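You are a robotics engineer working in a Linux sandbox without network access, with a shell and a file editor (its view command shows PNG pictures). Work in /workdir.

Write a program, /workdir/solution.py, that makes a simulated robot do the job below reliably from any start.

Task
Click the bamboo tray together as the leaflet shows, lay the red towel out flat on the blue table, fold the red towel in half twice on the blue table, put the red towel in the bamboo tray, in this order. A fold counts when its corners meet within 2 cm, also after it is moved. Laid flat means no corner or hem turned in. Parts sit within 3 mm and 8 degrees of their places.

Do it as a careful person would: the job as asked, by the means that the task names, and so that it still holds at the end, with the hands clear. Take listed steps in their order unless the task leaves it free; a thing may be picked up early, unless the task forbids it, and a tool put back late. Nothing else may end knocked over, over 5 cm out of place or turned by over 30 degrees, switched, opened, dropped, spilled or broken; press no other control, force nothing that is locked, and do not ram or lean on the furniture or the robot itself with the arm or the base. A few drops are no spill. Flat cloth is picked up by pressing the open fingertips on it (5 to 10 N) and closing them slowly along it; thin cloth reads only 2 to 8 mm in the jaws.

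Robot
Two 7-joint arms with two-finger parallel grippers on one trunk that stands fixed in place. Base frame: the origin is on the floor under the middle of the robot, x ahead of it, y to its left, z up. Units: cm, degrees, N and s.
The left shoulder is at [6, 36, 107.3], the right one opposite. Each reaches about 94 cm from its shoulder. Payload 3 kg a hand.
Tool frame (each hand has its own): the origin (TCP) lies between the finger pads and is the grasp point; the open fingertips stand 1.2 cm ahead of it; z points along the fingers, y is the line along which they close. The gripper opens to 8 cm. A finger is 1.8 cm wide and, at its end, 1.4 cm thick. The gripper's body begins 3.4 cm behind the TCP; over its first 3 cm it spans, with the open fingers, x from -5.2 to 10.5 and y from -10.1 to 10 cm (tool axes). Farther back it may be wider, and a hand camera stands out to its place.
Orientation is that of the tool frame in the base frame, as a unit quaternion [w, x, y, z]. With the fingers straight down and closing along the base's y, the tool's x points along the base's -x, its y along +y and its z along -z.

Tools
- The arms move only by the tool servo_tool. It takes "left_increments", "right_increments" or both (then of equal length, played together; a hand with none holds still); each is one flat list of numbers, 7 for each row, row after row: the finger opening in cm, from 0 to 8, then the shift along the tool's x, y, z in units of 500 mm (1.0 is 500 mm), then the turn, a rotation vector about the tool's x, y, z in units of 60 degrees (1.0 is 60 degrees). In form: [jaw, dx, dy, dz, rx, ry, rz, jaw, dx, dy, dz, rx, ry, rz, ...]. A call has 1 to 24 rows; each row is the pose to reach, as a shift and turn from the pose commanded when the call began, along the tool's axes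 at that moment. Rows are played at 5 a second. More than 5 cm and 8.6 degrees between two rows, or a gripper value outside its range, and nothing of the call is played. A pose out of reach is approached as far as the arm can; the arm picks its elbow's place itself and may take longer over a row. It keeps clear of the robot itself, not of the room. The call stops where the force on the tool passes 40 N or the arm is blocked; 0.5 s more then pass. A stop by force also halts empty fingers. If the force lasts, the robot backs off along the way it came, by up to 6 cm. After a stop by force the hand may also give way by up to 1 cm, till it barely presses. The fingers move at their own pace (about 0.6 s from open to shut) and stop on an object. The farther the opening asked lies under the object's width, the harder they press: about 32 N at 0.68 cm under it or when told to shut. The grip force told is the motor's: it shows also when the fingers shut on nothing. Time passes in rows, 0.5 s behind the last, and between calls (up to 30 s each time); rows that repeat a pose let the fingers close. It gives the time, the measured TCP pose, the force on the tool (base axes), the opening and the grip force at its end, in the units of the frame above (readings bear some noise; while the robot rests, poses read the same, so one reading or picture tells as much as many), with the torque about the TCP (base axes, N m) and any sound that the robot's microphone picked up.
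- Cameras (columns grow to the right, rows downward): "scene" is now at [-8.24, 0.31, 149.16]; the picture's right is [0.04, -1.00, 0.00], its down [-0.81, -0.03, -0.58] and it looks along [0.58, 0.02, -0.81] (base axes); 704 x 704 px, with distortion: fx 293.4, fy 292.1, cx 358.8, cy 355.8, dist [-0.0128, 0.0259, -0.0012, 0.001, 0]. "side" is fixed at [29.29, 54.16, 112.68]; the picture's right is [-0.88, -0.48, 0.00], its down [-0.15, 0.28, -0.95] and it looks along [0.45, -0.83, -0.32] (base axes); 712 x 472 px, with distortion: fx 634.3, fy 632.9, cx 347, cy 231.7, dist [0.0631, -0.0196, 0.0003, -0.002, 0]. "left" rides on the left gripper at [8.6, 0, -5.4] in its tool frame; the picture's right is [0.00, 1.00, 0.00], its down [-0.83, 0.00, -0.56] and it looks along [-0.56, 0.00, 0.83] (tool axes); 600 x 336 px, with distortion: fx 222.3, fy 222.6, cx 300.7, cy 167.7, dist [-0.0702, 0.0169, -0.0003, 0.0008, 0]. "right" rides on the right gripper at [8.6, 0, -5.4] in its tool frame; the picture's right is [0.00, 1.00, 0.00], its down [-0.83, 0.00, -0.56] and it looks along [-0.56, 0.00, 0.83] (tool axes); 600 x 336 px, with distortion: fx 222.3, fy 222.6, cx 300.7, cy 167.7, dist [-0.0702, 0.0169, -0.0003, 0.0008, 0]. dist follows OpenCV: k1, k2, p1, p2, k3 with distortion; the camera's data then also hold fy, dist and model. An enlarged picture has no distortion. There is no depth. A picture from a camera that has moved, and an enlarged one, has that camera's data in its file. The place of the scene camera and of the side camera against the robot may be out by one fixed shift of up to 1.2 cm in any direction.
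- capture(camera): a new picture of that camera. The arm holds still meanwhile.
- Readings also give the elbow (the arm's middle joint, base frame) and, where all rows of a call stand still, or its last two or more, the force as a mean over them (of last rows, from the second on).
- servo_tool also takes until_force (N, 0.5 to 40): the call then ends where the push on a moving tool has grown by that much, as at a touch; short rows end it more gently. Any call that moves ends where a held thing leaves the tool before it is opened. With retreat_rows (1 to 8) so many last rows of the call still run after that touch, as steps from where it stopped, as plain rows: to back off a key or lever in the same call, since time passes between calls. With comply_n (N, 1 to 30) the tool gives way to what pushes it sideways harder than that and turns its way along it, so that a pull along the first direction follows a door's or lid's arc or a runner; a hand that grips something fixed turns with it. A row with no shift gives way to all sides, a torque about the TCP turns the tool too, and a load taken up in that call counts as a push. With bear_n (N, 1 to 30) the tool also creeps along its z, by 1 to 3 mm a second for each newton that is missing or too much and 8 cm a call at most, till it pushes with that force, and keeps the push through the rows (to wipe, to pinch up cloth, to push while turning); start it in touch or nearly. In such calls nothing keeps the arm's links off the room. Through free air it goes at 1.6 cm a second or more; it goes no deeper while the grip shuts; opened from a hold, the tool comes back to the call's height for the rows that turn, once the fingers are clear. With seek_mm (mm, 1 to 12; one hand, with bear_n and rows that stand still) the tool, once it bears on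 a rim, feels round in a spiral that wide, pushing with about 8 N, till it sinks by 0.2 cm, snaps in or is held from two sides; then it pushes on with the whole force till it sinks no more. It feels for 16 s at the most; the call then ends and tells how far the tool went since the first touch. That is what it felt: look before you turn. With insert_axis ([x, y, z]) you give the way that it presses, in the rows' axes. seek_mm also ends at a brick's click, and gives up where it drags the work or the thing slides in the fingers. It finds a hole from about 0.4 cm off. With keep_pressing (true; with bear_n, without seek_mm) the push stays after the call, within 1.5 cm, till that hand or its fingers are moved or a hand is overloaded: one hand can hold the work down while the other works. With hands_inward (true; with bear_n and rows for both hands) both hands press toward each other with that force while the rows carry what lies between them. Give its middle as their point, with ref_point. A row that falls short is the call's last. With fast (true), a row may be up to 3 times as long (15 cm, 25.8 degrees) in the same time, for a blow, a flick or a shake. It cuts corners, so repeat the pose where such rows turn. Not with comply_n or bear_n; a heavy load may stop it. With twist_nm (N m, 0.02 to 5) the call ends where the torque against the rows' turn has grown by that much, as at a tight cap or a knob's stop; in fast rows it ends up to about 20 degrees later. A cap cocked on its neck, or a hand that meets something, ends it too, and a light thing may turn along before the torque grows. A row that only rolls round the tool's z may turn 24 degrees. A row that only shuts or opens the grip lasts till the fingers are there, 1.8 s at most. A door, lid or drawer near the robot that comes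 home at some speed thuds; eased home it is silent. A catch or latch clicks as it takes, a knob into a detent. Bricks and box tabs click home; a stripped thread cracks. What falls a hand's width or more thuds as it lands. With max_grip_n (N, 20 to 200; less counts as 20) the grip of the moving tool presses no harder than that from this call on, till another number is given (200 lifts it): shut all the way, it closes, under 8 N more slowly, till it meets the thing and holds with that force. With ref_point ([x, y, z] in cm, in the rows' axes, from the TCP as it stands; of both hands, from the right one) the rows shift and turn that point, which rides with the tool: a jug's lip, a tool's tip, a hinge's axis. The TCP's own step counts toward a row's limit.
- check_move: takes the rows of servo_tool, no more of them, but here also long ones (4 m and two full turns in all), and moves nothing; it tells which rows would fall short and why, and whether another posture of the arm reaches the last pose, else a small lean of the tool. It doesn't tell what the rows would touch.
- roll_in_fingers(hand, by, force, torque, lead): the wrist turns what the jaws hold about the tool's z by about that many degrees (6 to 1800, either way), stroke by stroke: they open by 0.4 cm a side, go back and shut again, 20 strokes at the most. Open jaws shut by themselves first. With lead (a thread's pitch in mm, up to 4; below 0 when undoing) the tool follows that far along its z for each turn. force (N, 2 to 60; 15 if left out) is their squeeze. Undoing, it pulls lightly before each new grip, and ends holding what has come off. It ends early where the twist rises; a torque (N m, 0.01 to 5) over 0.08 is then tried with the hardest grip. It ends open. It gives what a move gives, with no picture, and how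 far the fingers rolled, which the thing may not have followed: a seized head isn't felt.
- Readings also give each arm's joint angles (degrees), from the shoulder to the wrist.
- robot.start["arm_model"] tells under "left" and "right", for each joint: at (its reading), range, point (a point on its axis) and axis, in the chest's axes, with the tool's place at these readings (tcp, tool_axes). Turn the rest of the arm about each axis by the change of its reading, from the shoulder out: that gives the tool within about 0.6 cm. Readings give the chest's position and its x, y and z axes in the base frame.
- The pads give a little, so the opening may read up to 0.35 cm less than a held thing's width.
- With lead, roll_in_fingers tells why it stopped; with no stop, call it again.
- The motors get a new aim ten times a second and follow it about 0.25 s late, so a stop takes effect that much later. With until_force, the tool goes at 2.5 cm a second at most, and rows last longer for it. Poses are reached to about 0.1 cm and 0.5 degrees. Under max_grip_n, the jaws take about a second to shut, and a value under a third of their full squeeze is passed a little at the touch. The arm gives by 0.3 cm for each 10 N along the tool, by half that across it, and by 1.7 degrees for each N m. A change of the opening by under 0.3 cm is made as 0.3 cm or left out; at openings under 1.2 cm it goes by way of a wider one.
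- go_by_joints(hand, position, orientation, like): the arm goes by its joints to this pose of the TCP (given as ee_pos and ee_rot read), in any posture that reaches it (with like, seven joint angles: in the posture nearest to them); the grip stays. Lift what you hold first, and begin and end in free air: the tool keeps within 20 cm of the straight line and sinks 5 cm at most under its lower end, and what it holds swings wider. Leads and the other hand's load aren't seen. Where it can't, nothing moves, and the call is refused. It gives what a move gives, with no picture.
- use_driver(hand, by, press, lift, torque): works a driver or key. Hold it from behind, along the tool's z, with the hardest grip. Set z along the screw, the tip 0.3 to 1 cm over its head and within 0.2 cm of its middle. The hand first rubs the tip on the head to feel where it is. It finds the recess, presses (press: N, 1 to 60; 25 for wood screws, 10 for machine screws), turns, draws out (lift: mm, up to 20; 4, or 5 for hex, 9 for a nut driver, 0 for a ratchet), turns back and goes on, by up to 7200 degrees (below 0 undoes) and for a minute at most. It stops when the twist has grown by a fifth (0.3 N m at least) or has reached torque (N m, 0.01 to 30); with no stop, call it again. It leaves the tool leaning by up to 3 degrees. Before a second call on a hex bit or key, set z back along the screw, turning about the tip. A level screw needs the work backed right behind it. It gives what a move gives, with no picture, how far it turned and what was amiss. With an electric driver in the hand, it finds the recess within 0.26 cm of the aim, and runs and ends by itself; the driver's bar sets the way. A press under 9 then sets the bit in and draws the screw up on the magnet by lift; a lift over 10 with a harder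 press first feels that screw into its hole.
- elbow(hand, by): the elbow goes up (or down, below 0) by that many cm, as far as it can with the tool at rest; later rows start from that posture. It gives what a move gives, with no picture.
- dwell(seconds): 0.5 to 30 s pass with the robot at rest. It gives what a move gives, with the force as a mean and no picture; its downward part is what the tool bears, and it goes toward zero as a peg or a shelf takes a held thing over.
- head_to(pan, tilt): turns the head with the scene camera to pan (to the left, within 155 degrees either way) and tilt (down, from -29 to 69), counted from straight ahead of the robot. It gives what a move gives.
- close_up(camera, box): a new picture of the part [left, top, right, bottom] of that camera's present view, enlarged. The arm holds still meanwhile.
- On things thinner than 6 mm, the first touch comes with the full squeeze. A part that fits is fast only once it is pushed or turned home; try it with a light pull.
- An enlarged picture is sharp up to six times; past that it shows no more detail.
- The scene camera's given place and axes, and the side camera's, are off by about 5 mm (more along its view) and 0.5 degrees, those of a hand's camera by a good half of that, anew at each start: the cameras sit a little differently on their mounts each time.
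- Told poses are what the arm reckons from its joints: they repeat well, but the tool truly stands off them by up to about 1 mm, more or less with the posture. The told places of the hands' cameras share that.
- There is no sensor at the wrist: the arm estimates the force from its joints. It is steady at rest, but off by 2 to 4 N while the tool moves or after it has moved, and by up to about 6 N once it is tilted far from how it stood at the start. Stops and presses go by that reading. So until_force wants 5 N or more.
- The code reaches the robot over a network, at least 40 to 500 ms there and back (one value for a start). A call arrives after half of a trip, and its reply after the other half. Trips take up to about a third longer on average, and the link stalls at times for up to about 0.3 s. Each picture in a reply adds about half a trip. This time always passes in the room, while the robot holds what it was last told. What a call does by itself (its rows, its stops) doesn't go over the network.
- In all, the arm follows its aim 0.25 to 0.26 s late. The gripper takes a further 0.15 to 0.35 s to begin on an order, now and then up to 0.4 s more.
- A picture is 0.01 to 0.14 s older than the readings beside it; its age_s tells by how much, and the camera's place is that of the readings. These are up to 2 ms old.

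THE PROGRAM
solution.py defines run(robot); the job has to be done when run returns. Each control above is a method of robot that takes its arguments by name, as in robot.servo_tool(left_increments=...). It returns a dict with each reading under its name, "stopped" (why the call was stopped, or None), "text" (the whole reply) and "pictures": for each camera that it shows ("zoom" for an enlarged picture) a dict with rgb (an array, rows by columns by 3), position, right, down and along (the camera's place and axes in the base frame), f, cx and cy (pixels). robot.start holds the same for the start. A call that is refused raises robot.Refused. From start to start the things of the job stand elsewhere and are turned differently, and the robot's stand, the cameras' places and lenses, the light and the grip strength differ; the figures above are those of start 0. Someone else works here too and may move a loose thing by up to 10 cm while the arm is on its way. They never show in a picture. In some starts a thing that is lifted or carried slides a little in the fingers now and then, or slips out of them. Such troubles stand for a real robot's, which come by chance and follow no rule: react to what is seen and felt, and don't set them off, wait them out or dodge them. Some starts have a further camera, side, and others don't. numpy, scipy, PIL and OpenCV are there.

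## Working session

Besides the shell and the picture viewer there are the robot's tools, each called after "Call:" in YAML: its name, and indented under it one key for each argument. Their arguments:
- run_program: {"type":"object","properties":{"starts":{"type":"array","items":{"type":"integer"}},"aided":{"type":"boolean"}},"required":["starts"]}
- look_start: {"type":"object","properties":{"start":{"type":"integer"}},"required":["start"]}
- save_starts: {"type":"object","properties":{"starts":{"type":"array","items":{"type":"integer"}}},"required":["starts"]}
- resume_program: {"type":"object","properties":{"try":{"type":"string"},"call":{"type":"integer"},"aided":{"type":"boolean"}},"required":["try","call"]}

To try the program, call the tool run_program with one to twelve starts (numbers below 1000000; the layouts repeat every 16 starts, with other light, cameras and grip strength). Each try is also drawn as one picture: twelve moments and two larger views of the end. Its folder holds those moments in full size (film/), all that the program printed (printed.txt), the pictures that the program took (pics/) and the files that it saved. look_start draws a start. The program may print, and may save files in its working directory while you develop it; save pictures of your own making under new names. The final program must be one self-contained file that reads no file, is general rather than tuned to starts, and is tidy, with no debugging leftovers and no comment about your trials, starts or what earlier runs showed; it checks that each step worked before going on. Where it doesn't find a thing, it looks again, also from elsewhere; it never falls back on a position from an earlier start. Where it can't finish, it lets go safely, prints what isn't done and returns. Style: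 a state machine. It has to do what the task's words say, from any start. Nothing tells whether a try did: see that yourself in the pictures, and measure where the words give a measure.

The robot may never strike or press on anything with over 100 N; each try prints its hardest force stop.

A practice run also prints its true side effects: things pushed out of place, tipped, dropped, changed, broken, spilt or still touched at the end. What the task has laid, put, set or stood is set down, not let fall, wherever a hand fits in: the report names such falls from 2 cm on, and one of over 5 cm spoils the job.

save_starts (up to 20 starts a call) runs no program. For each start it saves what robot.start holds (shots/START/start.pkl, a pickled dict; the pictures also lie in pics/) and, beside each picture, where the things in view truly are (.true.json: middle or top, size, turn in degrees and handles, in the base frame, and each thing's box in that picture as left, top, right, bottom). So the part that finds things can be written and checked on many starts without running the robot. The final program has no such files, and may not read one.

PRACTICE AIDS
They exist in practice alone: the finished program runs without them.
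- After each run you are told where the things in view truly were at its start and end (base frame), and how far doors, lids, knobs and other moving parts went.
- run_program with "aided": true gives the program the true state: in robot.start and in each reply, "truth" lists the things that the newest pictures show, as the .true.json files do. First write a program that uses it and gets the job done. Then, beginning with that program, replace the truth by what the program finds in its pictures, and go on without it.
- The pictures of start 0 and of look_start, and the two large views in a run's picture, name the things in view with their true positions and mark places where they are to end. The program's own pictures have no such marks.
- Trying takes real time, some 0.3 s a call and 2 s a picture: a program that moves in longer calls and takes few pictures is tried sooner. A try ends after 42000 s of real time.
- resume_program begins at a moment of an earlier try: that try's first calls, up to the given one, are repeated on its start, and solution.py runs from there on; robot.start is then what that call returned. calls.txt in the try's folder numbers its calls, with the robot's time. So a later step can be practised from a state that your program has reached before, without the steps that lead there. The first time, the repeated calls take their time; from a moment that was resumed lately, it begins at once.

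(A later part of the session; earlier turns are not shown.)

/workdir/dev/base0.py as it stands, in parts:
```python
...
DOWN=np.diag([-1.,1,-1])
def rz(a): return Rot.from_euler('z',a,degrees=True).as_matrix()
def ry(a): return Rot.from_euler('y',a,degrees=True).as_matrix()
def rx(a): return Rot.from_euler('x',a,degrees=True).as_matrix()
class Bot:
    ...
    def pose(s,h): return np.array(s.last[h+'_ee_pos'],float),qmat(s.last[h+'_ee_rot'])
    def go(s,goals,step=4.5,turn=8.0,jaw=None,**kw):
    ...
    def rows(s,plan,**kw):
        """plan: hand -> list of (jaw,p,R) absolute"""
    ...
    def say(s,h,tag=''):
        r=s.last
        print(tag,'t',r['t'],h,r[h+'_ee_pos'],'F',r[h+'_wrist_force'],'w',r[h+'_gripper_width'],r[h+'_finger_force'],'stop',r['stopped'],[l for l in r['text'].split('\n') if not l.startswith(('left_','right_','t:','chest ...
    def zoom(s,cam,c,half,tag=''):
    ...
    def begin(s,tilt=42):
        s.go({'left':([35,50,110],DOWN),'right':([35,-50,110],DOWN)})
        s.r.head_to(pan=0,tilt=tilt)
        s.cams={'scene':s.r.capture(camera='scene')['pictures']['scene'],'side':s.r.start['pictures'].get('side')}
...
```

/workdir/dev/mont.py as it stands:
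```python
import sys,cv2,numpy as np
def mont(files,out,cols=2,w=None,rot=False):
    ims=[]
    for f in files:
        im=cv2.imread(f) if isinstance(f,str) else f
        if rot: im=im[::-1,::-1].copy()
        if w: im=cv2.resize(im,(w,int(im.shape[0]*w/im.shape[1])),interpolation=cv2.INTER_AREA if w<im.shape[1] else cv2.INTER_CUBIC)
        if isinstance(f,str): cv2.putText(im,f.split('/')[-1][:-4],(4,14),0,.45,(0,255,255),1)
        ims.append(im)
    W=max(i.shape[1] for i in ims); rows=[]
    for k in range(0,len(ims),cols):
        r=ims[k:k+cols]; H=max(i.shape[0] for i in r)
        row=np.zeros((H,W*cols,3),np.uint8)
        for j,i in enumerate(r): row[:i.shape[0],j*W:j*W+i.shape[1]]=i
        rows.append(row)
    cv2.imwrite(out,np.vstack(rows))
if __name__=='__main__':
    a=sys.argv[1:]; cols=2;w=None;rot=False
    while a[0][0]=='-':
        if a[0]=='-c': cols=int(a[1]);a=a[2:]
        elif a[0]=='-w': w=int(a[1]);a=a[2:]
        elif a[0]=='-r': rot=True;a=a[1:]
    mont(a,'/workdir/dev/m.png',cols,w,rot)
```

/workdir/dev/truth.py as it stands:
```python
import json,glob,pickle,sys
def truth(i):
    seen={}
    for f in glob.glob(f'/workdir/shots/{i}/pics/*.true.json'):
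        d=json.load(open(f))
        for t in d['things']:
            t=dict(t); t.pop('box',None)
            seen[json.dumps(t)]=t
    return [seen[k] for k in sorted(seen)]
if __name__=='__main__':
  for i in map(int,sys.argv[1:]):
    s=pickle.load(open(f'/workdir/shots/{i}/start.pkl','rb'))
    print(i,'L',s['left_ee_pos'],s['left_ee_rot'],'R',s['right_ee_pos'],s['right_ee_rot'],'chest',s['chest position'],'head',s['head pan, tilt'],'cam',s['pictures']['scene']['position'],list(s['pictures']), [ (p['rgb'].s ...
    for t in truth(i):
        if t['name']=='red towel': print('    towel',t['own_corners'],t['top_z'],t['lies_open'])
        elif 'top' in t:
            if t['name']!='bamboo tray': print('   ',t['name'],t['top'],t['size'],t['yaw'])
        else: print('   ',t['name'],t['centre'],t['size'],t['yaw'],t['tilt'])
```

Call:
run_program:
  starts: [2]
  aided: true

```text
start 2: the program ran to its end; ended at 96 s after 51 calls; force stops 0; side effects: none; picture: runs/003_start2/film.png
truly, at the start (base frame, cm): bamboo tray middle [66.9, -37.5, 75.7], turned 35.0 degrees; back board middle [64.8, -7.1, 76.6], turned -109.0 degrees; name block middle [71.9, -3.6, 76.2], turned -118.0 degrees; black side rail middle [50.4, -4.5, 74.8], turned 86.0 degrees; black side rail middle [49.9, -11.4, 74.8], turned 86.0 degrees; red towel middle [63.8, 24.8, 74.1], its own corners [[45.8, -0.7, 74.1], [81.2, -0.6, 74.1], [81.4, 49.2, 74.1], [45.9, 49.3, 74.1]], 100% lying open; blue table top [76.5, 0.0, 74.0], turned -90.0 degrees; bamboo tray top [66.9, -37.5, 74.6], turned 35.0 degrees; leaflet middle [100.6, -0.8, 87.3], turned -90.0 degrees
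truly, at the end (base frame, cm): bamboo tray middle [66.9, -37.5, 75.7], turned 35.0 degrees; back board middle [64.8, -7.1, 76.6], turned -109.0 degrees; name block middle [71.9, -3.5, 76.1], turned -117.0 degrees; black side rail middle [50.4, -4.5, 74.8], turned 86.0 degrees; black side rail middle [49.9, -11.4, 74.8], turned 86.0 degrees; red towel middle [64.2, 27.9, 74.2], its own corners [[45.9, 2.9, 74.1], [81.5, 2.8, 74.1], [80.5, 52.5, 74.4], [50.4, 52.3, 74.1]], 97% lying open; blue table top [76.5, 0.0, 74.0], turned -90.0 degrees; bamboo tray top [66.9, -37.5, 74.6], turned 35.0 degrees
74.2 1.0
 towel [[45.6, -0.3, 74.1], [81.2, -0.5, 74.1], [81.3, 49.5, 74.1], [46.1, 49.3, 74.1]] 74.2 1.0
 towel [[45.6, -0.3, 74.1], [81.2, -0.5, 74.1], [81.3, 49.5, 74.1], [46.1, 49.3, 74.1]] 74.2 1.0
above t 30.9 left [78.0, 46.56, 75.59] F [-0.8, -0.5, 1.2] w 4.02 0.1 stop None [] real 123.2
pressed t 32.8 left [78.11, 46.55, 75.41] F [-2.8, -0.2, 7.1] w 4.02 0.0 stop None [] real 134.3
closed t 42.1 left [78.11, 46.57, 75.42] F [-0.9, -0.2, 6.9] w 0.31 5.7 stop None [] real 198.3
 towel [[46.1, 0.0, 74.1], [81.7, 0.8, 74.1], [79.9, 50.1, 75.4], [47.4, 49.9, 74.1]] 75.8 0.98
lifted t 44.8 left [77.87, 46.38, 81.49] F [0.2, -0.1, 0.7] w 0.27 4.7 stop None [] real 216.6
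 towel [[46.5, 0.5, 74.1], [82.1, 1.9, 74.1], [80.1, 49.7, 81.5], [48.8, 50.3, 74.1]] 82.1 0.95
 towel [[46.5, 0.5, 74.1], [82.1, 1.9, 74.1], [80.1, 49.7, 81.5], [48.8, 50.3, 74.1]] 82.1 0.95
 towel [[46.5, 0.5, 74.1], [82.1, 1.9, 74.1], [79.7, 50.7, 75.2], [48.7, 50.3, 74.1]] 76.4 0.96
above t 56.7 left [46.98, 29.93, 75.52] F [1.6, -0.6, 2.0] w 3.98 0.1 stop None [] real 265.9
pressed t 58.7 left [47.01, 29.92, 75.38] F [-2.4, 0.9, 7.4] w 3.98 0.0 stop None [] real 274.8
closed t 63.6 left [47.02, 29.94, 75.4] F [0.5, -1.2, 6.8] w 0.0 28.8 stop None [] real 300.7
 towel [[46.4, 0.4, 74.1], [82.0, 1.8, 74.1], [79.1, 50.6, 75.1], [47.2, 50.3, 74.1]] 76.1 0.98
lifted t 66.2 left [46.94, 29.99, 81.87] F [0.5, -0.2, -0.5] w 0.0 28.2 stop None [] real 318.1
 towel [[46.4, 0.4, 74.1], [82.0, 1.8, 74.1], [79.1, 50.6, 75.1], [47.2, 50.3, 74.1]] 76.1 0.98
 towel [[46.4, 0.4, 74.1], [82.0, 1.8, 74.1], [79.1, 50.6, 75.1], [47.2, 50.3, 74.1]] 76.1 0.98
 towel [[46.4, 0.4, 74.1], [82.0, 1.8, 74.1], [79.1, 50.6, 75.1], [47.2, 50.3, 74.1]] 76.1 0.98
above t 78.3 left [62.98, 49.09, 75.55] F [-1.2, 0.7, 1.0] w 4.99 0.0 stop None [] real 357.9
pressed t 80.2 left [63.02, 49.04, 75.37] F [-2.4, -0.2, 7.1] w 4.99 0.4 stop None [] real 380.3
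closed t 85.7 left [63.03, 49.02, 75.36] F [1.0, -0.2, 6.3] w 0.23 36.9 stop None [] real 452.1
 towel [[46.1, 1.8, 74.1], [81.6, 1.9, 74.1], [80.8, 51.6, 74.1], [47.6, 51.7, 74.1]] 75.8 0.99
lifted t 88.2 left [62.91, 49.04, 81.7] F [0.5, -0.7, -0.6] w 0.23 36.7 stop None [] real 490.4
 towel [[45.9, 2.9, 74.1], [81.5, 2.8, 74.1], [79.3, 52.4, 74.1], [51.1, 52.2, 74.1]] 82.1 0.95
 towel [[45.9, 2.9, 74.1], [81.5, 2.8, 74.1], [79.3, 52.4, 74.1], [51.1, 52.2, 74.1]] 82.1 0.95
 towel [[45.9, 2.9, 74.1], [81.5, 2.8, 74.1], [80.5, 52.5, 74.4], [50.4, 52.3, 74.1]] 76.2 0.97
```

```bash
cd /workdir; head -12 runs/003_start2/printed.txt; cd runs/003_start2/pics; ls *zoom.png; python3 /workdir/dev/mont.py -c 4 -w 400 *zoom.png
```

```text
above t 10.2 left [48.54, 46.46, 75.62] F [-0.5, 1.2, 1.3] w 3.0 0.0 stop None [] real 24.6
pressed t 12.1 left [48.53, 46.52, 75.4] F [-2.7, -1.5, 10.4] w 3.0 0.0 stop None [] real 39.1
closed t 15.7 left [48.57, 46.49, 75.41] F [-1.4, 0.6, 7.3] w 0.0 28.6 stop None [] real 73.1
 towel [[45.6, -0.3, 74.1], [81.2, -0.5, 74.1], [81.2, 49.5, 74.1], [46.3, 48.9, 74.1]] 74.2 1.0
lifted t 18.2 left [48.38, 46.54, 81.74] F [-0.8, 1.3, 0.8] w 0.0 28.9 stop None [] real 88.4
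 towel [[45.6, -0.3, 74.1], [81.2, -0.5, 74.1], [81.3, 49.5, 74.1], [46.1, 49.3, 74.1]] 74.2 1.0
 towel [[45.6, -0.3, 74.1], [81.2, -0.5, 74.1], [81.3, 49.5, 74.1], [46.1, 49.3, 74.1]] 74.2 1.0
 towel [[45.6, -0.3, 74.1], [81.2, -0.5, 74.1], [81.3, 49.5, 74.1], [46.1, 49.3, 74.1]] 74.2 1.0
above t 30.9 left [78.0, 46.56, 75.59] F [-0.8, -0.5, 1.2] w 4.02 0.1 stop None [] real 123.2
pressed t 32.8 left [78.11, 46.55, 75.41] F [-2.8, -0.2, 7.1] w 4.02 0.0 stop None [] real 134.3
closed t 42.1 left [78.11, 46.57, 75.42] F [-0.9, -0.2, 6.9] w 0.31 5.7 stop None [] real 198.3
 towel [[46.1, 0.0, 74.1], [81.7, 0.8, 74.1], [79.9, 50.1, 75.4], [47.4, 49.9, 74.1]] 75.8 0.98
009_zoom.png
012_zoom.png
013_zoom.png
018_zoom.png
025_zoom.png
027_zoom.png
028_zoom.png
033_zoom.png
040_zoom.png
042_zoom.png
043_zoom.png
048_zoom.png
055_zoom.png
057_zoom.png
058_zoom.png
063_zoom.png
```

View /workdir/dev/m.png

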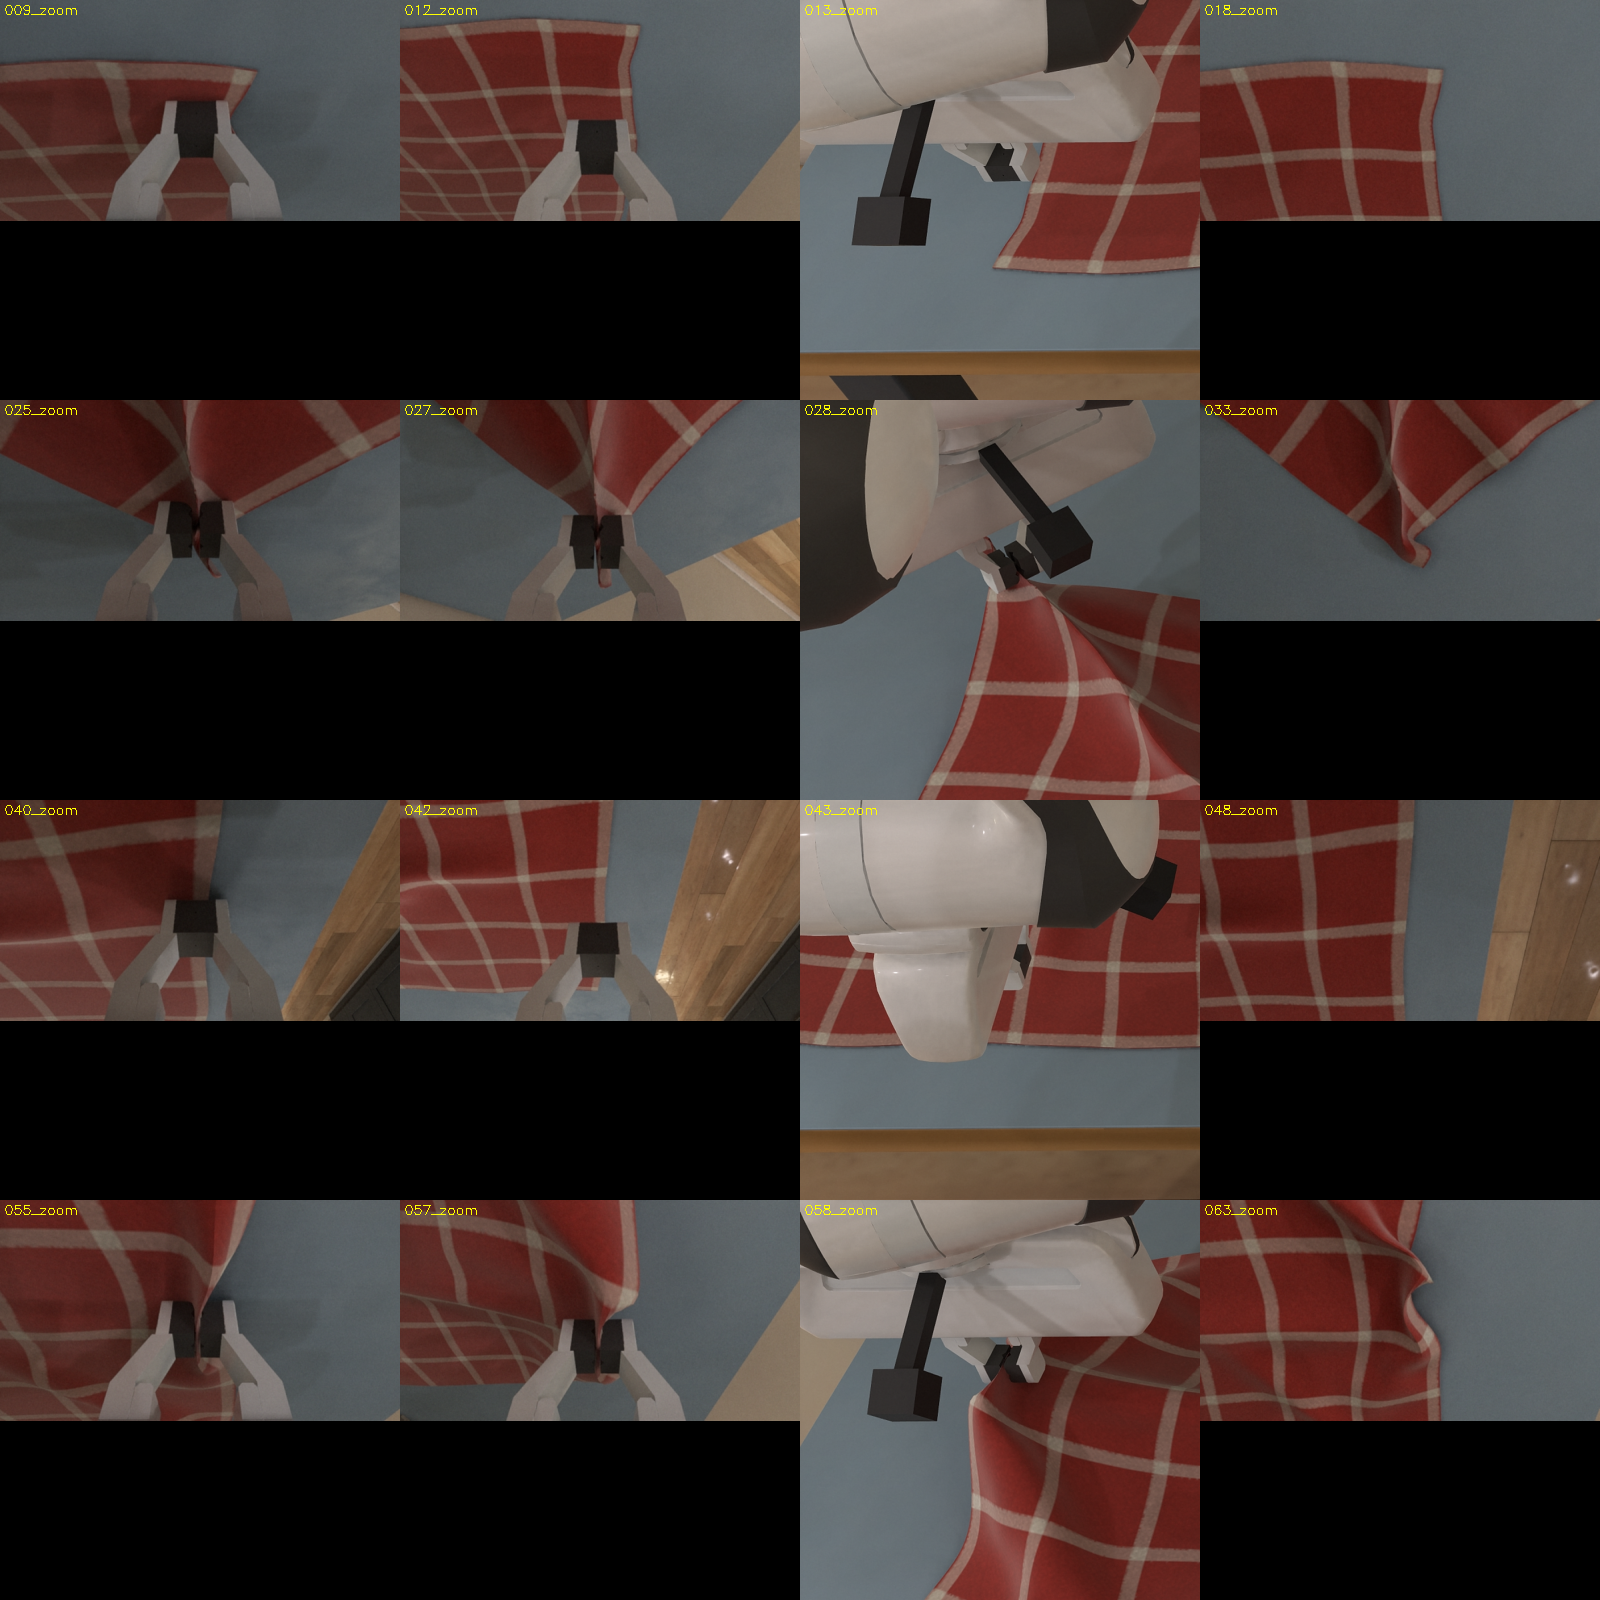

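Call:
save_starts:
  starts: [16,17,18,19,20,21,22,23,34,36,50,52,66,68,82,84,1002,1004,500004,500006]

```text
shots/16: start.pkl, pics/000_scene.true.json, pics/000_right.true.json, pics/000_left.true.json, pics/000_side.true.json
shots/17: start.pkl, pics/000_scene.true.json, pics/000_right.true.json, pics/000_left.true.json, pics/000_side.true.json
shots/18: start.pkl, pics/000_scene.true.json, pics/000_right.true.json, pics/000_left.true.json, pics/000_side.true.json
shots/19: start.pkl, pics/000_scene.true.json, pics/000_right.true.json, pics/000_left.true.json, pics/000_side.true.json
shots/20: start.pkl, pics/000_scene.true.json, pics/000_right.true.json, pics/000_left.true.json, pics/000_side.true.json
shots/21: start.pkl, pics/000_scene.true.json, pics/000_right.true.json, pics/000_left.true.json, pics/000_side.true.json
shots/22: start.pkl, pics/000_scene.true.json, pics/000_right.true.json, pics/000_left.true.json, pics/000_side.true.json
shots/23: start.pkl, pics/000_scene.true.json, pics/000_right.true.json, pics/000_left.true.json, pics/000_side.true.json
shots/34: start.pkl, pics/000_scene.true.json, pics/000_right.true.json, pics/000_left.true.json, pics/000_side.true.json
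shots/36: start.pkl, pics/000_scene.true.json, pics/000_right.true.json, pics/000_left.true.json, pics/000_side.true.json
shots/50: start.pkl, pics/000_scene.true.json, pics/000_right.true.json, pics/000_left.true.json, pics/000_side.true.json
shots/52: start.pkl, pics/000_scene.true.json, pics/000_right.true.json, pics/000_left.true.json, pics/000_side.true.json
shots/66: start.pkl, pics/000_scene.true.json, pics/000_right.true.json, pics/000_left.true.json, pics/000_side.true.json
shots/68: start.pkl, pics/000_scene.true.json, pics/000_right.true.json, pics/000_left.true.json, pics/000_side.true.json
shots/82: start.pkl, pics/000_scene.true.json, pics/000_right.true.json, pics/000_left.true.json, pics/000_side.true.json
shots/84: start.pkl, pics/000_scene.true.json, pics/000_right.true.json, pics/000_left.true.json, pics/000_side.true.json
shots/1002: start.pkl, pics/000_scene.true.json, pics/000_right.true.json, pics/000_left.true.json, pics/000_side.true.json
shots/1004: start.pkl, pics/000_scene.true.json, pics/000_right.true.json, pics/000_left.true.json, pics/000_side.true.json
shots/500004: start.pkl, pics/000_scene.true.json, pics/000_right.true.json, pics/000_left.true.json, pics/000_side.true.json
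shots/500006: start.pkl, pics/000_scene.true.json, pics/000_right.true.json, pics/000_left.true.json, pics/000_side.true.json
```

```bash
cd /workdir; python3 dev/truth.py 16 18 34 20 36 52 1004 500004 500006 | cut -c1-260; for i in 16 17 18 19 20 21 22 23 34 36 50 52 66 68 82 84 1002 1004 500004 500006; do echo -n "$i:$(ls shots/$i/pics/*.png | wc -l) "; done
```

```text
16 L [61.29, 3.69, 99.98] [0.0, 0.0, 1.0, 0.0] R [46.87, -36.74, 99.95] [0.0, 0.0, 1.0, 0.0] chest [0.0, 0.0, 107.29] head [0.1, 50.0] cam [ -7.69   0.   149.83] ['scene', 'right', 'left', 'side'] [((704, 704), 348.6), ((336, 600), 222.3), ((336, 600), 222.3),
    back board [76.8, -27.6, 76.6] [14.0, 1.2, 5.2] -92.0 0
    bamboo tray [72.9, -53.0, 75.7] [24.8, 32.8, 3.5] -104.0 0
    black side rail [51.1, -20.6, 74.8] [1.6, 14.8, 3.5] -170.0 94
    black side rail [76.1, -12.9, 74.8] [1.6, 14.8, 3.5] -117.0 94
    blue table [81.5, -15.0, 74.0] [128.0, 70.0] -90.0
    leaflet [96.3, -13.4, 87.3] [42.0, 19.3, 26.5] -94.0 0
    name block [67.9, -29.5, 76.1] [8.0, 1.2, 4.2] -69.0 0
    towel [[49.5, -12.9, 74.1], [84.3, -14.3, 76.0], [87.9, 34.8, 74.1], [52.5, 37.0, 74.1]] 76.0 1.0
18 L [51.13, 15.49, 103.74] [0.0, -0.002, 1.0, 0.0] R [55.62, -24.39, 108.21] [0.0, 0.0, 1.0, 0.0] chest [0.02, -0.01, 107.3] head [-0.6, 47.4] cam [-7.4100e+00 -9.0000e-02  1.5022e+02] ['scene', 'right', 'left', 'side'] [((704, 704), 278.3), ((336, 600), 222.
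    back board [64.8, -7.1, 76.6] [14.0, 1.2, 5.2] -109.0 0
    bamboo tray [66.9, -37.5, 75.7] [24.8, 32.8, 3.5] 35.0 0
    black side rail [49.9, -11.4, 74.8] [1.6, 14.8, 3.5] 86.0 94
    black side rail [50.4, -4.5, 74.8] [1.6, 14.8, 3.5] 86.0 94
    blue table [76.5, 0.0, 74.0] [128.0, 70.0] -90.0
    name block [71.9, -3.6, 76.2] [8.0, 1.2, 4.2] -118.0 1
    towel [[45.8, -0.7, 74.1], [81.2, -0.6, 74.1], [81.4, 49.2, 74.1], [45.9, 49.3, 74.1]] 74.2 1.0
34 L [49.2, 14.88, 101.66] [0.001, 0.0, 1.0, 0.0] R [48.5, -21.42, 98.81] [0.0, 0.0, 1.0, 0.0] chest [0.03, -0.02, 107.31] head [1.4, 41.2] cam [ -6.81   0.23 151.24] ['scene', 'right', 'left', 'side'] [((704, 704), 278.8), ((336, 600), 222.3), ((336, 600), 22
    back board [64.8, -7.1, 76.6] [14.0, 1.2, 5.2] -109.0 0
    bamboo tray [66.9, -37.5, 75.7] [24.8, 32.8, 3.5] 35.0 0
    black side rail [49.9, -11.4, 74.8] [1.6, 14.8, 3.5] 86.0 94
    black side rail [50.4, -4.5, 74.8] [1.6, 14.8, 3.5] 86.0 94
    blue table [76.5, 0.0, 74.0] [128.0, 70.0] -90.0
    name block [71.9, -3.6, 76.2] [8.0, 1.2, 4.2] -118.0 1
    towel [[45.8, -0.7, 74.1], [81.2, -0.6, 74.1], [81.4, 49.2, 74.1], [45.9, 49.3, 74.1]] 74.2 1.0
20 L [60.65, 24.84, 102.76] [0.0, 0.0, 1.0, 0.0] R [45.73, -24.98, 104.91] [0.0, 0.001, 1.0, 0.0] chest [-0.01, 0.01, 107.31] head [-0.4, 58.1] cam [-8.7000e+00 -6.0000e-02  1.4866e+02] ['scene', 'right', 'left', 'side'] [((704, 704), 315.4), ((336, 600), 222.
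    back board [67.3, -5.2, 76.6] [14.0, 1.2, 5.2] -83.0 0
    bamboo tray [60.1, -40.2, 75.7] [24.8, 32.8, 3.5] 30.0 0
    black side rail [46.3, -0.2, 74.8] [1.6, 14.8, 3.5] -93.0 94
    black side rail [57.2, -9.5, 74.8] [1.6, 14.8, 3.5] 180.0 94
    blue table [71.5, 0.0, 74.0] [128.0, 70.0] -90.0
    leaflet [92.3, 0.7, 87.3] [42.0, 19.3, 26.5] -95.0 0
    name block [72.2, -3.1, 76.1] [8.0, 1.2, 4.2] -103.0 0
    towel [[49.7, 30.1, 76.2], [51.1, 10.4, 74.1], [70.0, 12.7, 74.5], [70.1, 26.8, 74.1]] 80.2 0.23
36 L [58.0, 16.63, 105.15] [0.0, 0.001, 1.0, 0.001] R [50.39, -34.41, 99.6] [0.0, 0.001, 1.0, 0.0] chest [-0.01, 0.01, 107.31] head [0.3, 47.4] cam [-7.4100e+00  5.0000e-02  1.5022e+02] ['scene', 'right', 'left', 'side'] [((704, 704), 304.9), ((336, 600), 222.
    back board [67.3, -5.2, 76.6] [14.0, 1.2, 5.2] -83.0 0
    bamboo tray [60.1, -40.2, 75.7] [24.8, 32.8, 3.5] 30.0 0
    black side rail [46.3, -0.2, 74.8] [1.6, 14.8, 3.5] -93.0 94
    black side rail [57.2, -9.5, 74.8] [1.6, 14.8, 3.5] 180.0 94
    blue table [71.5, 0.0, 74.0] [128.0, 70.0] -90.0
    leaflet [92.3, 0.7, 87.3] [42.0, 19.3, 26.5] -95.0 0
    name block [72.2, -3.1, 76.1] [8.0, 1.2, 4.2] -103.0 0
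    towel [[49.7, 30.1, 76.2], [51.1, 10.4, 74.1], [70.0, 12.7, 74.5], [70.1, 26.8, 74.1]] 80.2 0.23
52 L [64.89, 25.22, 100.71] [0.001, 0.0, 1.0, 0.0] R [55.5, -35.11, 101.92] [-0.001, 0.002, 1.0, 0.001] chest [0.0, 0.01, 107.3] head [0.0, 50.8] cam [ -7.8  -0.  149.7] ['scene', 'right', 'left', 'side'] [((704, 704), 277.7), ((336, 600), 222.3), ((336, 600),
    back board [67.3, -5.2, 76.6] [14.0, 1.2, 5.2] -83.0 0
    bamboo tray [60.2, -40.1, 75.7] [24.8, 32.8, 3.5] 30.0 0
    black side rail [46.3, -0.1, 74.8] [1.6, 14.8, 3.5] -93.0 94
    black side rail [57.2, -9.5, 74.8] [1.6, 14.8, 3.5] 180.0 94
    blue table [71.5, 0.0, 74.0] [128.0, 70.0] -90.0
    leaflet [92.3, 0.7, 87.3] [42.0, 19.3, 26.5] -95.0 0
    name block [72.2, -3.0, 76.1] [8.0, 1.2, 4.2] -103.0 0
    towel [[49.6, 30.2, 76.2], [51.1, 10.4, 74.1], [70.0, 12.7, 74.5], [70.1, 26.8, 74.1]] 80.2 0.23
1004 L [52.71, 12.24, 107.8] [0.0, -0.001, 1.0, 0.0] R [53.76, -24.06, 102.46] [0.0, 0.0, 1.0, 0.0] chest [0.0, 0.0, 107.3] head [-0.5, 52.3] cam [-7.9700e+00 -8.0000e-02  1.4949e+02] ['scene', 'right', 'left', 'side'] [((704, 704), 290.2), ((336, 600), 222.3)
    back board [78.6, -11.7, 76.6] [14.0, 1.2, 5.2] -56.0 0
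    bamboo tray [65.8, -38.8, 75.7] [24.8, 32.8, 3.5] 168.0 0
    black side rail [62.1, -9.8, 74.8] [1.6, 14.8, 3.5] -104.0 94
    black side rail [64.0, 1.1, 74.8] [1.6, 14.8, 3.5] 69.0 94
    blue table [76.5, 0.0, 74.0] [128.0, 70.0] -90.0
    name block [48.2, 6.2, 76.1] [8.0, 1.2, 4.2] -33.0 0
    towel [[56.3, -5.3, 74.1], [89.8, 4.9, 74.1], [74.6, 52.5, 74.1], [40.9, 41.7, 74.1]] 75.9 1.0
500004 L [48.37, 18.56, 98.87] [-0.001, 0.0, 1.0, 0.0] R [61.3, -31.82, 105.25] [0.0, 0.0, 1.0, 0.0] chest [-0.01, -0.0, 107.3] head [0.4, 49.8] cam [-7.6800e+00  6.0000e-02  1.4985e+02] ['scene', 'right', 'left', 'side'] [((704, 704), 278.9), ((336, 600), 222
    back board [67.3, -5.2, 76.6] [14.0, 1.2, 5.2] -83.0 0
    bamboo tray [60.1, -40.2, 75.7] [24.8, 32.8, 3.5] 30.0 0
    black side rail [46.3, -0.2, 74.8] [1.6, 14.8, 3.5] -93.0 94
    black side rail [57.2, -9.5, 74.8] [1.6, 14.8, 3.5] 180.0 94
    blue table [71.5, 0.0, 74.0] [128.0, 70.0] -90.0
    name block [72.2, -3.1, 76.1] [8.0, 1.2, 4.2] -103.0 0
    towel [[49.7, 30.1, 76.2], [51.1, 10.4, 74.1], [70.0, 12.7, 74.5], [70.1, 26.8, 74.1]] 80.2 0.23
500006 L [53.05, 10.81, 105.34] [0.0, 0.0, 1.0, 0.0] R [50.55, -32.55, 105.18] [0.0, -0.001, 1.0, 0.0] chest [0.02, 0.0, 107.3] head [-2.7, 51.2] cam [ -7.85  -0.41 149.64] ['scene', 'right', 'left', 'side'] [((704, 704), 362.6), ((336, 600), 222.3), ((336, 60
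    back board [75.6, -14.5, 76.6] [14.0, 1.2, 5.2] -64.0 0
    bamboo tray [71.5, -47.8, 75.7] [24.8, 32.8, 3.5] 87.0 0
    black side rail [59.7, -13.1, 74.8] [1.6, 14.8, 3.5] 65.0 94
    black side rail [68.0, 1.6, 74.8] [1.6, 14.8, 3.5] -95.0 94
    blue table [76.5, -5.0, 74.0] [128.0, 70.0] -90.0
    name block [59.4, -23.1, 76.1] [8.0, 1.2, 4.2] -168.0 0
    towel [[54.6, 25.2, 76.2], [56.1, 5.4, 74.1], [75.0, 7.8, 74.5], [75.1, 21.8, 74.1]] 80.2 0.23
16:4 17:4 18:4 19:4 20:4 21:4 22:4 23:4 34:4 36:4 50:4 52:4 66:4 68:4 82:4 84:4 1002:4 1004:4 500004:4 500006:4 
```

```bash
cd /workdir; cat > dev/mkexp.py <<'E'
import sys,glob,pickle,os
ids={}
for d in glob.glob('/workdir/shots/*'):
    s=pickle.load(open(d+'/start.pkl','rb')); ids[int(os.path.basename(d))]=s['left_ee_pos']+s['right_ee_pos']
src=''.join(open('/workdir/dev/'+f).read()+'\n' for f in sys.argv[1:])
src+='\nIDS=%r\ndef start_id(robot):\n    v=np.array(robot.start["left_ee_pos"]+robot.start["right_ee_pos"])\n    return min(IDS,key=lambda k:np.abs(v-IDS[k]).sum())\n'%ids
open('/workdir/solution.py','w').write(src)
E
cat > dev/e1.py <<'E'
def pinch(b,spots,w,force,steps=(0.6,0.3,0.0),z=75.7):
    b.go({h:([*xy,z+5],rz(yaw)@DOWN) for h,(xy,yaw) in spots.items()},jaw={h:w for h in spots})
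    b.go({h:([*xy,z],rz(yaw)@DOWN) for h,(xy,yaw) in spots.items()})
    b.rows({h:[(w,*b.pose(h))]*3+[(w*s,*b.pose(h)) for s in steps] for h in spots},bear_n=force)
    for h in spots: b.say(h,'closed')
def shift(b,hands,d,**kw):
    return b.go({h:(b.pose(h)[0]+np.array(d[h] if isinstance(d,dict) else d,float),b.pose(h)[1]) for h in hands},**kw)
def path(b,ds,**kw):
    """ds: hand -> list of offsets"""
    return b.rows({h:[(b.jaw[h],b.pose(h)[0]+np.array(d,float),b.pose(h)[1]) for d in seq] for h,seq in ds.items()},**kw)
def park(b): b.go({'left':([35,50,110],DOWN),'right':([35,-50,110],DOWN)})
LR=('left','right')
def crumple(b):
    b.zoom('scene',[59,20,76],16)
    b.go({'left':([62,20,100],ry(30)@DOWN)})
    b.zoom('left',[59,20,76],24)
    b.go({'left':([48,20,92],ry(0)@DOWN)})
    b.zoom('left',[59,20,76],24)
    b.go({'left':([50.5,31,90],rz(45)@DOWN),'right':([52,10,90],rz(-45)@DOWN)})
    b.say('left');b.say('right')
    pinch(b,{'left':((51.5,28.7),-45),'right':((52.5,12),45)},5,7,z=77)
    shift(b,LR,{'left':[0,3,10],'right':[0,-3,10]},step=2.5)
    b.zoom('scene',[59,20,84],25)
    b.zoom('side',[55,20,84],18)
    shift(b,LR,{'left':[0,2,30],'right':[0,-10,30]},step=3.5)
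    b.say('left');b.say('right')
    b.zoom('scene',[55,15,96],35)
    shift(b,LR,{'left':[0,2,0],'right':[0,-6,0]},step=1.5)
    b.say('left');b.say('right')
    b.zoom('scene',[55,15,96],35)
def fold(b):
    pinch(b,{'left':((63.5,46),90)},5,7)
    shift(b,['left'],[0,11,1],step=2.5)
    shift(b,['left'],[0,0,0],jaw={'left':5})
    shift(b,['left'],[0,0,15])
    b.zoom('scene',[63,35,74],35)
    b.go({'right':([50,0,100],rz(90)@DOWN)})
    pinch(b,{'left':((63.5,57),-90),'right':((63.5,14),90)},5,7)
    shift(b,LR,[0,0,21],step=2.5)
    b.zoom('scene',[63,35,85],35)
    path(b,{h:[[-20*k/10+0,0,-20.5*min(1,k/9)] for k in range(1,11)] for h in LR})
    shift(b,LR,[0,0,0],jaw={'left':3,'right':3})
    shift(b,LR,[0,0,15])
    park(b)
    b.zoom('scene',[55,35,74],35)
def hand(b):
    robot=b.r
    # B holds from above, A comes from the side
    RB=rx(-45)@rz(0)@DOWN
    for nameB,RB,RA,ax in [('x-bar',rx(45)@DOWN,None,np.array([1.,0,0]))]:
        pass
    RB=rx(45)@DOWN      # right hand points to +y and down, bar along x
    c=np.array([58,0,100.])
    b.go({'right':(c,RB)},jaw={'right':1.2}); b.say('right')
    for phi,off in((45,4.2),(30,6.2),(15,6.2),(0,6.2)):
        RA=rx(-45)@ry(phi)@DOWN
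        tgt=c+[off,0,0]
        b.go({'left':(tgt-RA[:,2]*15,RA)},jaw={'left':3}); b.say('left','pre')
        b.go({'left':(tgt,RA)},step=1.5); b.say('left','at %s %s'%(phi,off)); print(tgt,b.last['text'])
        b.zoom('scene',c,22)
        b.go({'left':(tgt-RA[:,2]*15,RA)})
def run(robot):
    b=Bot(robot); i=start_id(robot); print('start',i,time.strftime('%X')); b.begin()
    {36:crumple,18:fold,34:hand}[i](b)
    print('end',time.strftime('%X'))
E
python3 dev/mkexp.py base0.py e1.py
```

```text
(no output)
```

Call:
run_program:
  starts: [36,18,34]
  aided: true

```text
start 36: the program ran to its end; ended at 39 s after 19 calls; force stops 1, the hardest at 50 N; side effects: red towel is still touched; picture: runs/005_start36/film.png
truly, at the start (base frame, cm): bamboo tray middle [60.1, -40.2, 75.7], turned 30.0 degrees; back board middle [67.3, -5.2, 76.6], turned -83.0 degrees; name block middle [72.2, -3.1, 76.1], turned -103.0 degrees; black side rail middle [46.3, -0.2, 74.8], turned -93.0 degrees; black side rail middle [57.2, -9.5, 74.8], turned 180.0 degrees; red towel middle [59.0, 20.0, 75.9], its own corners [[49.7, 30.1, 76.2], [51.1, 10.4, 74.1], [70.0, 12.7, 74.5], [70.1, 26.8, 74.1]], 23% lying open; blue table top [71.5, 0.0, 74.0], turned -90.0 degrees; bamboo tray top [60.1, -40.2, 74.6], turned 30.0 degrees; leaflet middle [92.3, 0.7, 87.3], turned -95.0 degrees
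truly, at the end (base frame, cm): bamboo tray middle [60.1, -40.2, 75.7], turned 30.0 degrees; back board middle [67.3, -5.2, 76.6], turned -83.0 degrees; name block middle [72.2, -3.1, 76.1], turned -103.0 degrees; black side rail middle [46.3, -0.2, 74.8], turned -93.0 degrees; black side rail middle [57.2, -9.5, 74.8], turned 180.0 degrees; red towel middle [51.6, 32.7, 89.7], its own corners [[50.9, 34.3, 117.2], [56.3, 31.9, 83.1], [54.0, 31.0, 74.3], [63.9, 31.0, 75.8]], 10% lying open; blue table top [71.5, 0.0, 74.0], turned -90.0 degrees; bamboo tray top [60.1, -40.2, 74.6], turned 30.0 degrees
start 36 00:26:54
 towel [[49.7, 30.1, 76.2], [51.1, 10.4, 74.1], [70.0, 12.7, 74.5], [70.1, 26.8, 74.1]] 80.2 0.23
 towel [[49.7, 30.1, 76.2], [51.1, 10.4, 74.1], [70.0, 12.7, 74.5], [70.1, 26.8, 74.1]] 80.2 0.23
 towel [[49.7, 30.1, 76.2], [51.1, 10.4, 74.1], [70.0, 12.7, 74.5], [70.1, 26.8, 74.1]] 80.2 0.23
 t 16.1 left [50.44, 31.02, 90.03] F [-0.1, -1.6, 0.1] w 7.99 0.0 stop None [] real 31.7
 t 16.1 right [51.82, 9.98, 90.08] F [-0.1, -0.4, 0.5] w 7.99 0.1 stop None [] real 31.7
closed t 29.6 left [51.62, 28.76, 75.44] F [0.2, 0.6, 6.8] w 0.49 30.3 stop None [] real 145.2
closed t 29.6 right [52.53, 12.06, 75.75] F [0.3, 0.6, 6.9] w 0.63 4.0 stop None [] real 145.2
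 towel [[51.2, 32.3, 87.0], [48.3, 7.9, 74.2], [70.4, 11.8, 74.6], [70.2, 26.8, 74.1]] 87.5 0.26
 towel [[51.2, 32.3, 87.0], [48.4, 7.9, 74.2], [70.5, 11.7, 74.6], [70.2, 26.8, 74.1]] 87.5 0.26
 t 35.8 left [51.48, 33.04, 115.24] F [1.1, -18.1, -1.7] w 0.43 30.2 stop None [] real 202.6
 t 35.8 right [52.23, -0.29, 115.49] F [-0.7, 18.2, -1.2] w 0.33 30.5 stop None [] real 202.6
 towel [[51.1, 33.7, 117.2], [52.8, 4.2, 103.2], [52.5, 3.0, 78.2], [49.0, 27.5, 79.2]] 117.2 0.12
stopped stopped in row 4 (right hand): the force on the tool passed its limit at 50 N (the readings are from after the stop); the commanded pose is now the measured one
 t 38.2 left [51.4, 33.67, 115.34] F [0.2, -0.1, -0.5] w 0.33 29.7 stop stopped in row 4 (right hand): the force on the tool passed its limit at 50 N (the readings are from after the stop); the commanded pose is now the measured one ['stops so far: 1, the hardest at 50 N', 'stopped in row 4 (right hand): the force on the tool passed its limit at 50 N (the readings are from after the stop); the commanded pose is now the measured one'] real 228.9
 t 38.2 right [51.86, -3.91, 115.75] F [0.6, 0.2, 0.0] w 0.0 20.8 stop stopped in row 4 (right hand): the force on the tool passed its limit at 50 N (the readings are from after the stop); the commanded pose is now the measured one ['stops so far: 1, the hardest at 50 N', 'stopped in row 4 (right hand): the force on the tool passed its limit at 50 N (the readings are from after the stop); the commanded pose is now the measured one'] real 228.9
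 towel [[50.9, 34.4, 117.2], [55.6, 32.3, 83.0], [53.6, 33.0, 75.2], [62.2, 28.2, 75.9]] 117.2 0.11
end 00:30:48

start 18: the program ran to its end; ended at 54 s after 21 calls; force stops 0; side effects: none; picture: runs/005_start18/film.png
truly, at the start (base frame, cm): bamboo tray middle [66.9, -37.5, 75.7], turned 35.0 degrees; back board middle [64.8, -7.1, 76.6], turned -109.0 degrees; name block middle [71.9, -3.6, 76.2], turned -118.0 degrees; black side rail middle [50.4, -4.5, 74.8], turned 86.0 degrees; black side rail middle [49.9, -11.4, 74.8], turned 86.0 degrees; red towel middle [63.8, 24.7, 74.1], its own corners [[45.8, -0.7, 74.1], [81.2, -0.6, 74.1], [81.4, 49.2, 74.1], [45.9, 49.3, 74.1]], 100% lying open; blue table top [76.5, 0.0, 74.0], turned -90.0 degrees; bamboo tray top [66.9, -37.5, 74.6], turned 35.0 degrees
truly, at the end (base frame, cm): bamboo tray middle [66.9, -37.5, 75.7], turned 35.0 degrees; back board middle [64.8, -7.1, 76.6], turned -109.0 degrees; name block middle [71.9, -3.5, 76.1], turned -117.0 degrees; black side rail middle [50.4, -4.5, 74.8], turned 86.0 degrees; black side rail middle [49.9, -11.4, 74.8], turned 86.0 degrees; red towel middle [48.6, 36.3, 74.4], its own corners [[56.4, 11.0, 74.1], [57.6, 12.3, 74.3], [56.7, 60.7, 74.1], [55.3, 60.2, 74.1]], 49% lying open; blue table top [76.5, 0.0, 74.0], turned -90.0 degrees; bamboo tray top [66.9, -37.5, 74.6], turned 35.0 degrees
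start 18 00:26:54
closed t 18.3 left [63.57, 46.05, 75.32] F [-2.6, -2.0, 7.9] w 0.55 4.5 stop None [] real 89.3
 towel [[45.6, 10.6, 74.1], [81.2, 10.9, 74.1], [78.9, 60.8, 74.1], [47.5, 60.5, 74.1]] 76.2 0.98
closed t 39.5 left [63.65, 57.06, 75.35] F [-1.6, -3.8, 7.2] w 0.23 35.0 stop None [] real 189.9
closed t 39.5 right [63.54, 14.18, 75.39] F [-1.3, -0.9, 8.5] w 0.23 35.3 stop None [] real 189.9
 towel [[62.5, 10.8, 78.9], [63.6, 11.9, 78.3], [63.4, 61.6, 82.8], [63.1, 60.5, 80.5]] 98.1 0.09
 towel [[56.4, 11.0, 74.1], [57.6, 12.3, 74.3], [56.7, 60.7, 74.1], [55.3, 60.2, 74.1]] 77.0 0.49
end 00:32:03

start 34: the program ran to its end; ended at 35 s after 20 calls; force stops 0; side effects: none; picture: runs/005_start34/film.png
truly, at the start (base frame, cm): bamboo tray middle [66.9, -37.5, 75.7], turned 35.0 degrees; back board middle [64.8, -7.1, 76.6], turned -109.0 degrees; name block middle [71.9, -3.6, 76.2], turned -118.0 degrees; black side rail middle [50.4, -4.5, 74.8], turned 86.0 degrees; black side rail middle [49.9, -11.4, 74.8], turned 86.0 degrees; red towel middle [63.8, 24.7, 74.1], its own corners [[45.8, -0.7, 74.1], [81.2, -0.6, 74.1], [81.4, 49.2, 74.1], [45.9, 49.3, 74.1]], 100% lying open; blue table top [76.5, 0.0, 74.0], turned -90.0 degrees; bamboo tray top [66.9, -37.5, 74.6], turned 35.0 degrees
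truly, at the end (base frame, cm): bamboo tray middle [66.9, -37.5, 75.7], turned 35.0 degrees; back board middle [64.8, -7.1, 76.6], turned -109.0 degrees; name block middle [71.9, -3.6, 76.2], turned -118.0 degrees; black side rail middle [50.4, -4.5, 74.8], turned 86.0 degrees; black side rail middle [49.9, -11.4, 74.8], turned 86.0 degrees; red towel middle [63.8, 24.7, 74.1], its own corners [[45.8, -0.7, 74.1], [81.2, -0.6, 74.1], [81.4, 49.2, 74.1], [45.9, 49.3, 74.1]], 100% lying open; blue table top [76.5, 0.0, 74.0], turned -90.0 degrees; bamboo tray top [66.9, -37.5, 74.6], turned 35.0 degrees
t joints allow a turn about the tool's z of: [210.0, -130.0]
chest position: [0.03, -0.02, 107.31]
chest axes: [[1.0, 0.0, 0.0], [0.0, 1.0, 0.0], [0.0, 0.0, 1.0]]
head pan, tilt: [0.0, 42.1]
 towel [[45.8, -0.7, 74.1], [81.2, -0.6, 74.1], [81.4, 49.2, 74.1], [45.9, 49.3, 74.1]] 74.2 1.0
pre t 24.4 left [68.18, 10.28, 110.01] F [1.8, 2.5, -0.5] w 2.99 0.1 stop None [] real 53.0
at 15 6.2 t 27.1 left [64.14, -0.12, 100.22] F [1.5, 2.2, 0.5] w 2.99 0.0 stop None [] real 57.6
[ 64.2   0.  100. ] t: 27.1
left_ee_pos: [64.14, -0.12, 100.22]
left_ee_rot: [-0.119, 0.053, 0.916, -0.38]
left_wrist_force: [1.5, 2.2, 0.5]
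left_torque: [0.02, 0.34, -0.28]
left_gripper_width: 2.99
left_finger_force: 0.0
left_joint angles: [20.8, 28.9, 0.6, 94.1, 51.7, 67.7, -10.8]
left_elbow: [27.03, 27.91, 130.99]
right_ee_pos: [58.06, -0.13, 99.79]
right_ee_rot: [0.001, 0.001, 0.925, 0.38]
right_wrist_force: [-0.2, 2.2, 0.4]
right_torque: [-0.34, 0.28, -0.08]
right_gripper_width: 1.2
right_finger_force: 0.1
right_joint angles: [30.1, 13.6, -2.1, 118.3, 64.3, 44.0, -18.9]
right_elbow: [19.49, -28.5, 136.11]
left joints allow a turn about the tool's z of: [200.0, -130.0]
chest position: [0.03, -0.02, 107.31]
chest axes: [[1.0, 0.0, 0.0], [0.0, 1.0, 0.0], [0.0, 0.0, 1.0]]
head pan, tilt: [0.0, 42.1]
 towel [[45.8, -0.7, 74.1], [81.2, -0.6, 74.1], [81.4, 49.2, 74.1], [45.9, 49.3, 74.1]] 74.2 1.0
pre t 30.1 left [64.21, 10.56, 110.56] F [0.9, -0.8, 0.0] w 2.99 0.1 stop None [] real 65.3
at 0 6.2 t 32.8 left [64.12, 0.02, 100.05] F [0.7, 0.6, 0.4] w 2.99 0.0 stop None [] real 72.0
[ 64.2   0.  100. ] t: 32.8
left_ee_pos: [64.12, 0.02, 100.05]
left_ee_rot: [-0.001, 0.003, 0.924, -0.383]
left_wrist_force: [0.7, 0.6, 0.4]
left_torque: [0.0, 0.09, -0.22]
left_gripper_width: 2.99
left_finger_force: 0.0
left_joint angles: [24.1, 22.0, 0.9, 106.0, 59.3, 48.0, -15.8]
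left_elbow: [23.69, 27.89, 133.49]
right_ee_pos: [58.07, -0.13, 99.81]
right_ee_rot: [0.001, 0.001, 0.925, 0.38]
right_wrist_force: [-0.1, 2.5, 0.9]
right_torque: [-0.2, 0.3, -0.06]
right_gripper_width: 1.2
right_finger_force: 0.1
right_joint angles: [30.1, 13.7, -2.1, 118.3, 64.3, 44.0, -18.9]
right_elbow: [19.49, -28.5, 136.11]
left joints allow a turn about the tool's z of: [260.0, -130.0]
chest position: [0.02, -0.02, 107.31]
chest axes: [[1.0, 0.0, 0.0002], [0.0, 1.0, 0.0], [-0.0002, 0.0, 1.0]]
head pan, tilt: [0.0, 42.1]
 towel [[45.8, -0.7, 74.1], [81.2, -0.6, 74.1], [81.4, 49.2, 74.1], [45.9, 49.3, 74.1]] 74.2 1.0
end 00:28:15
```

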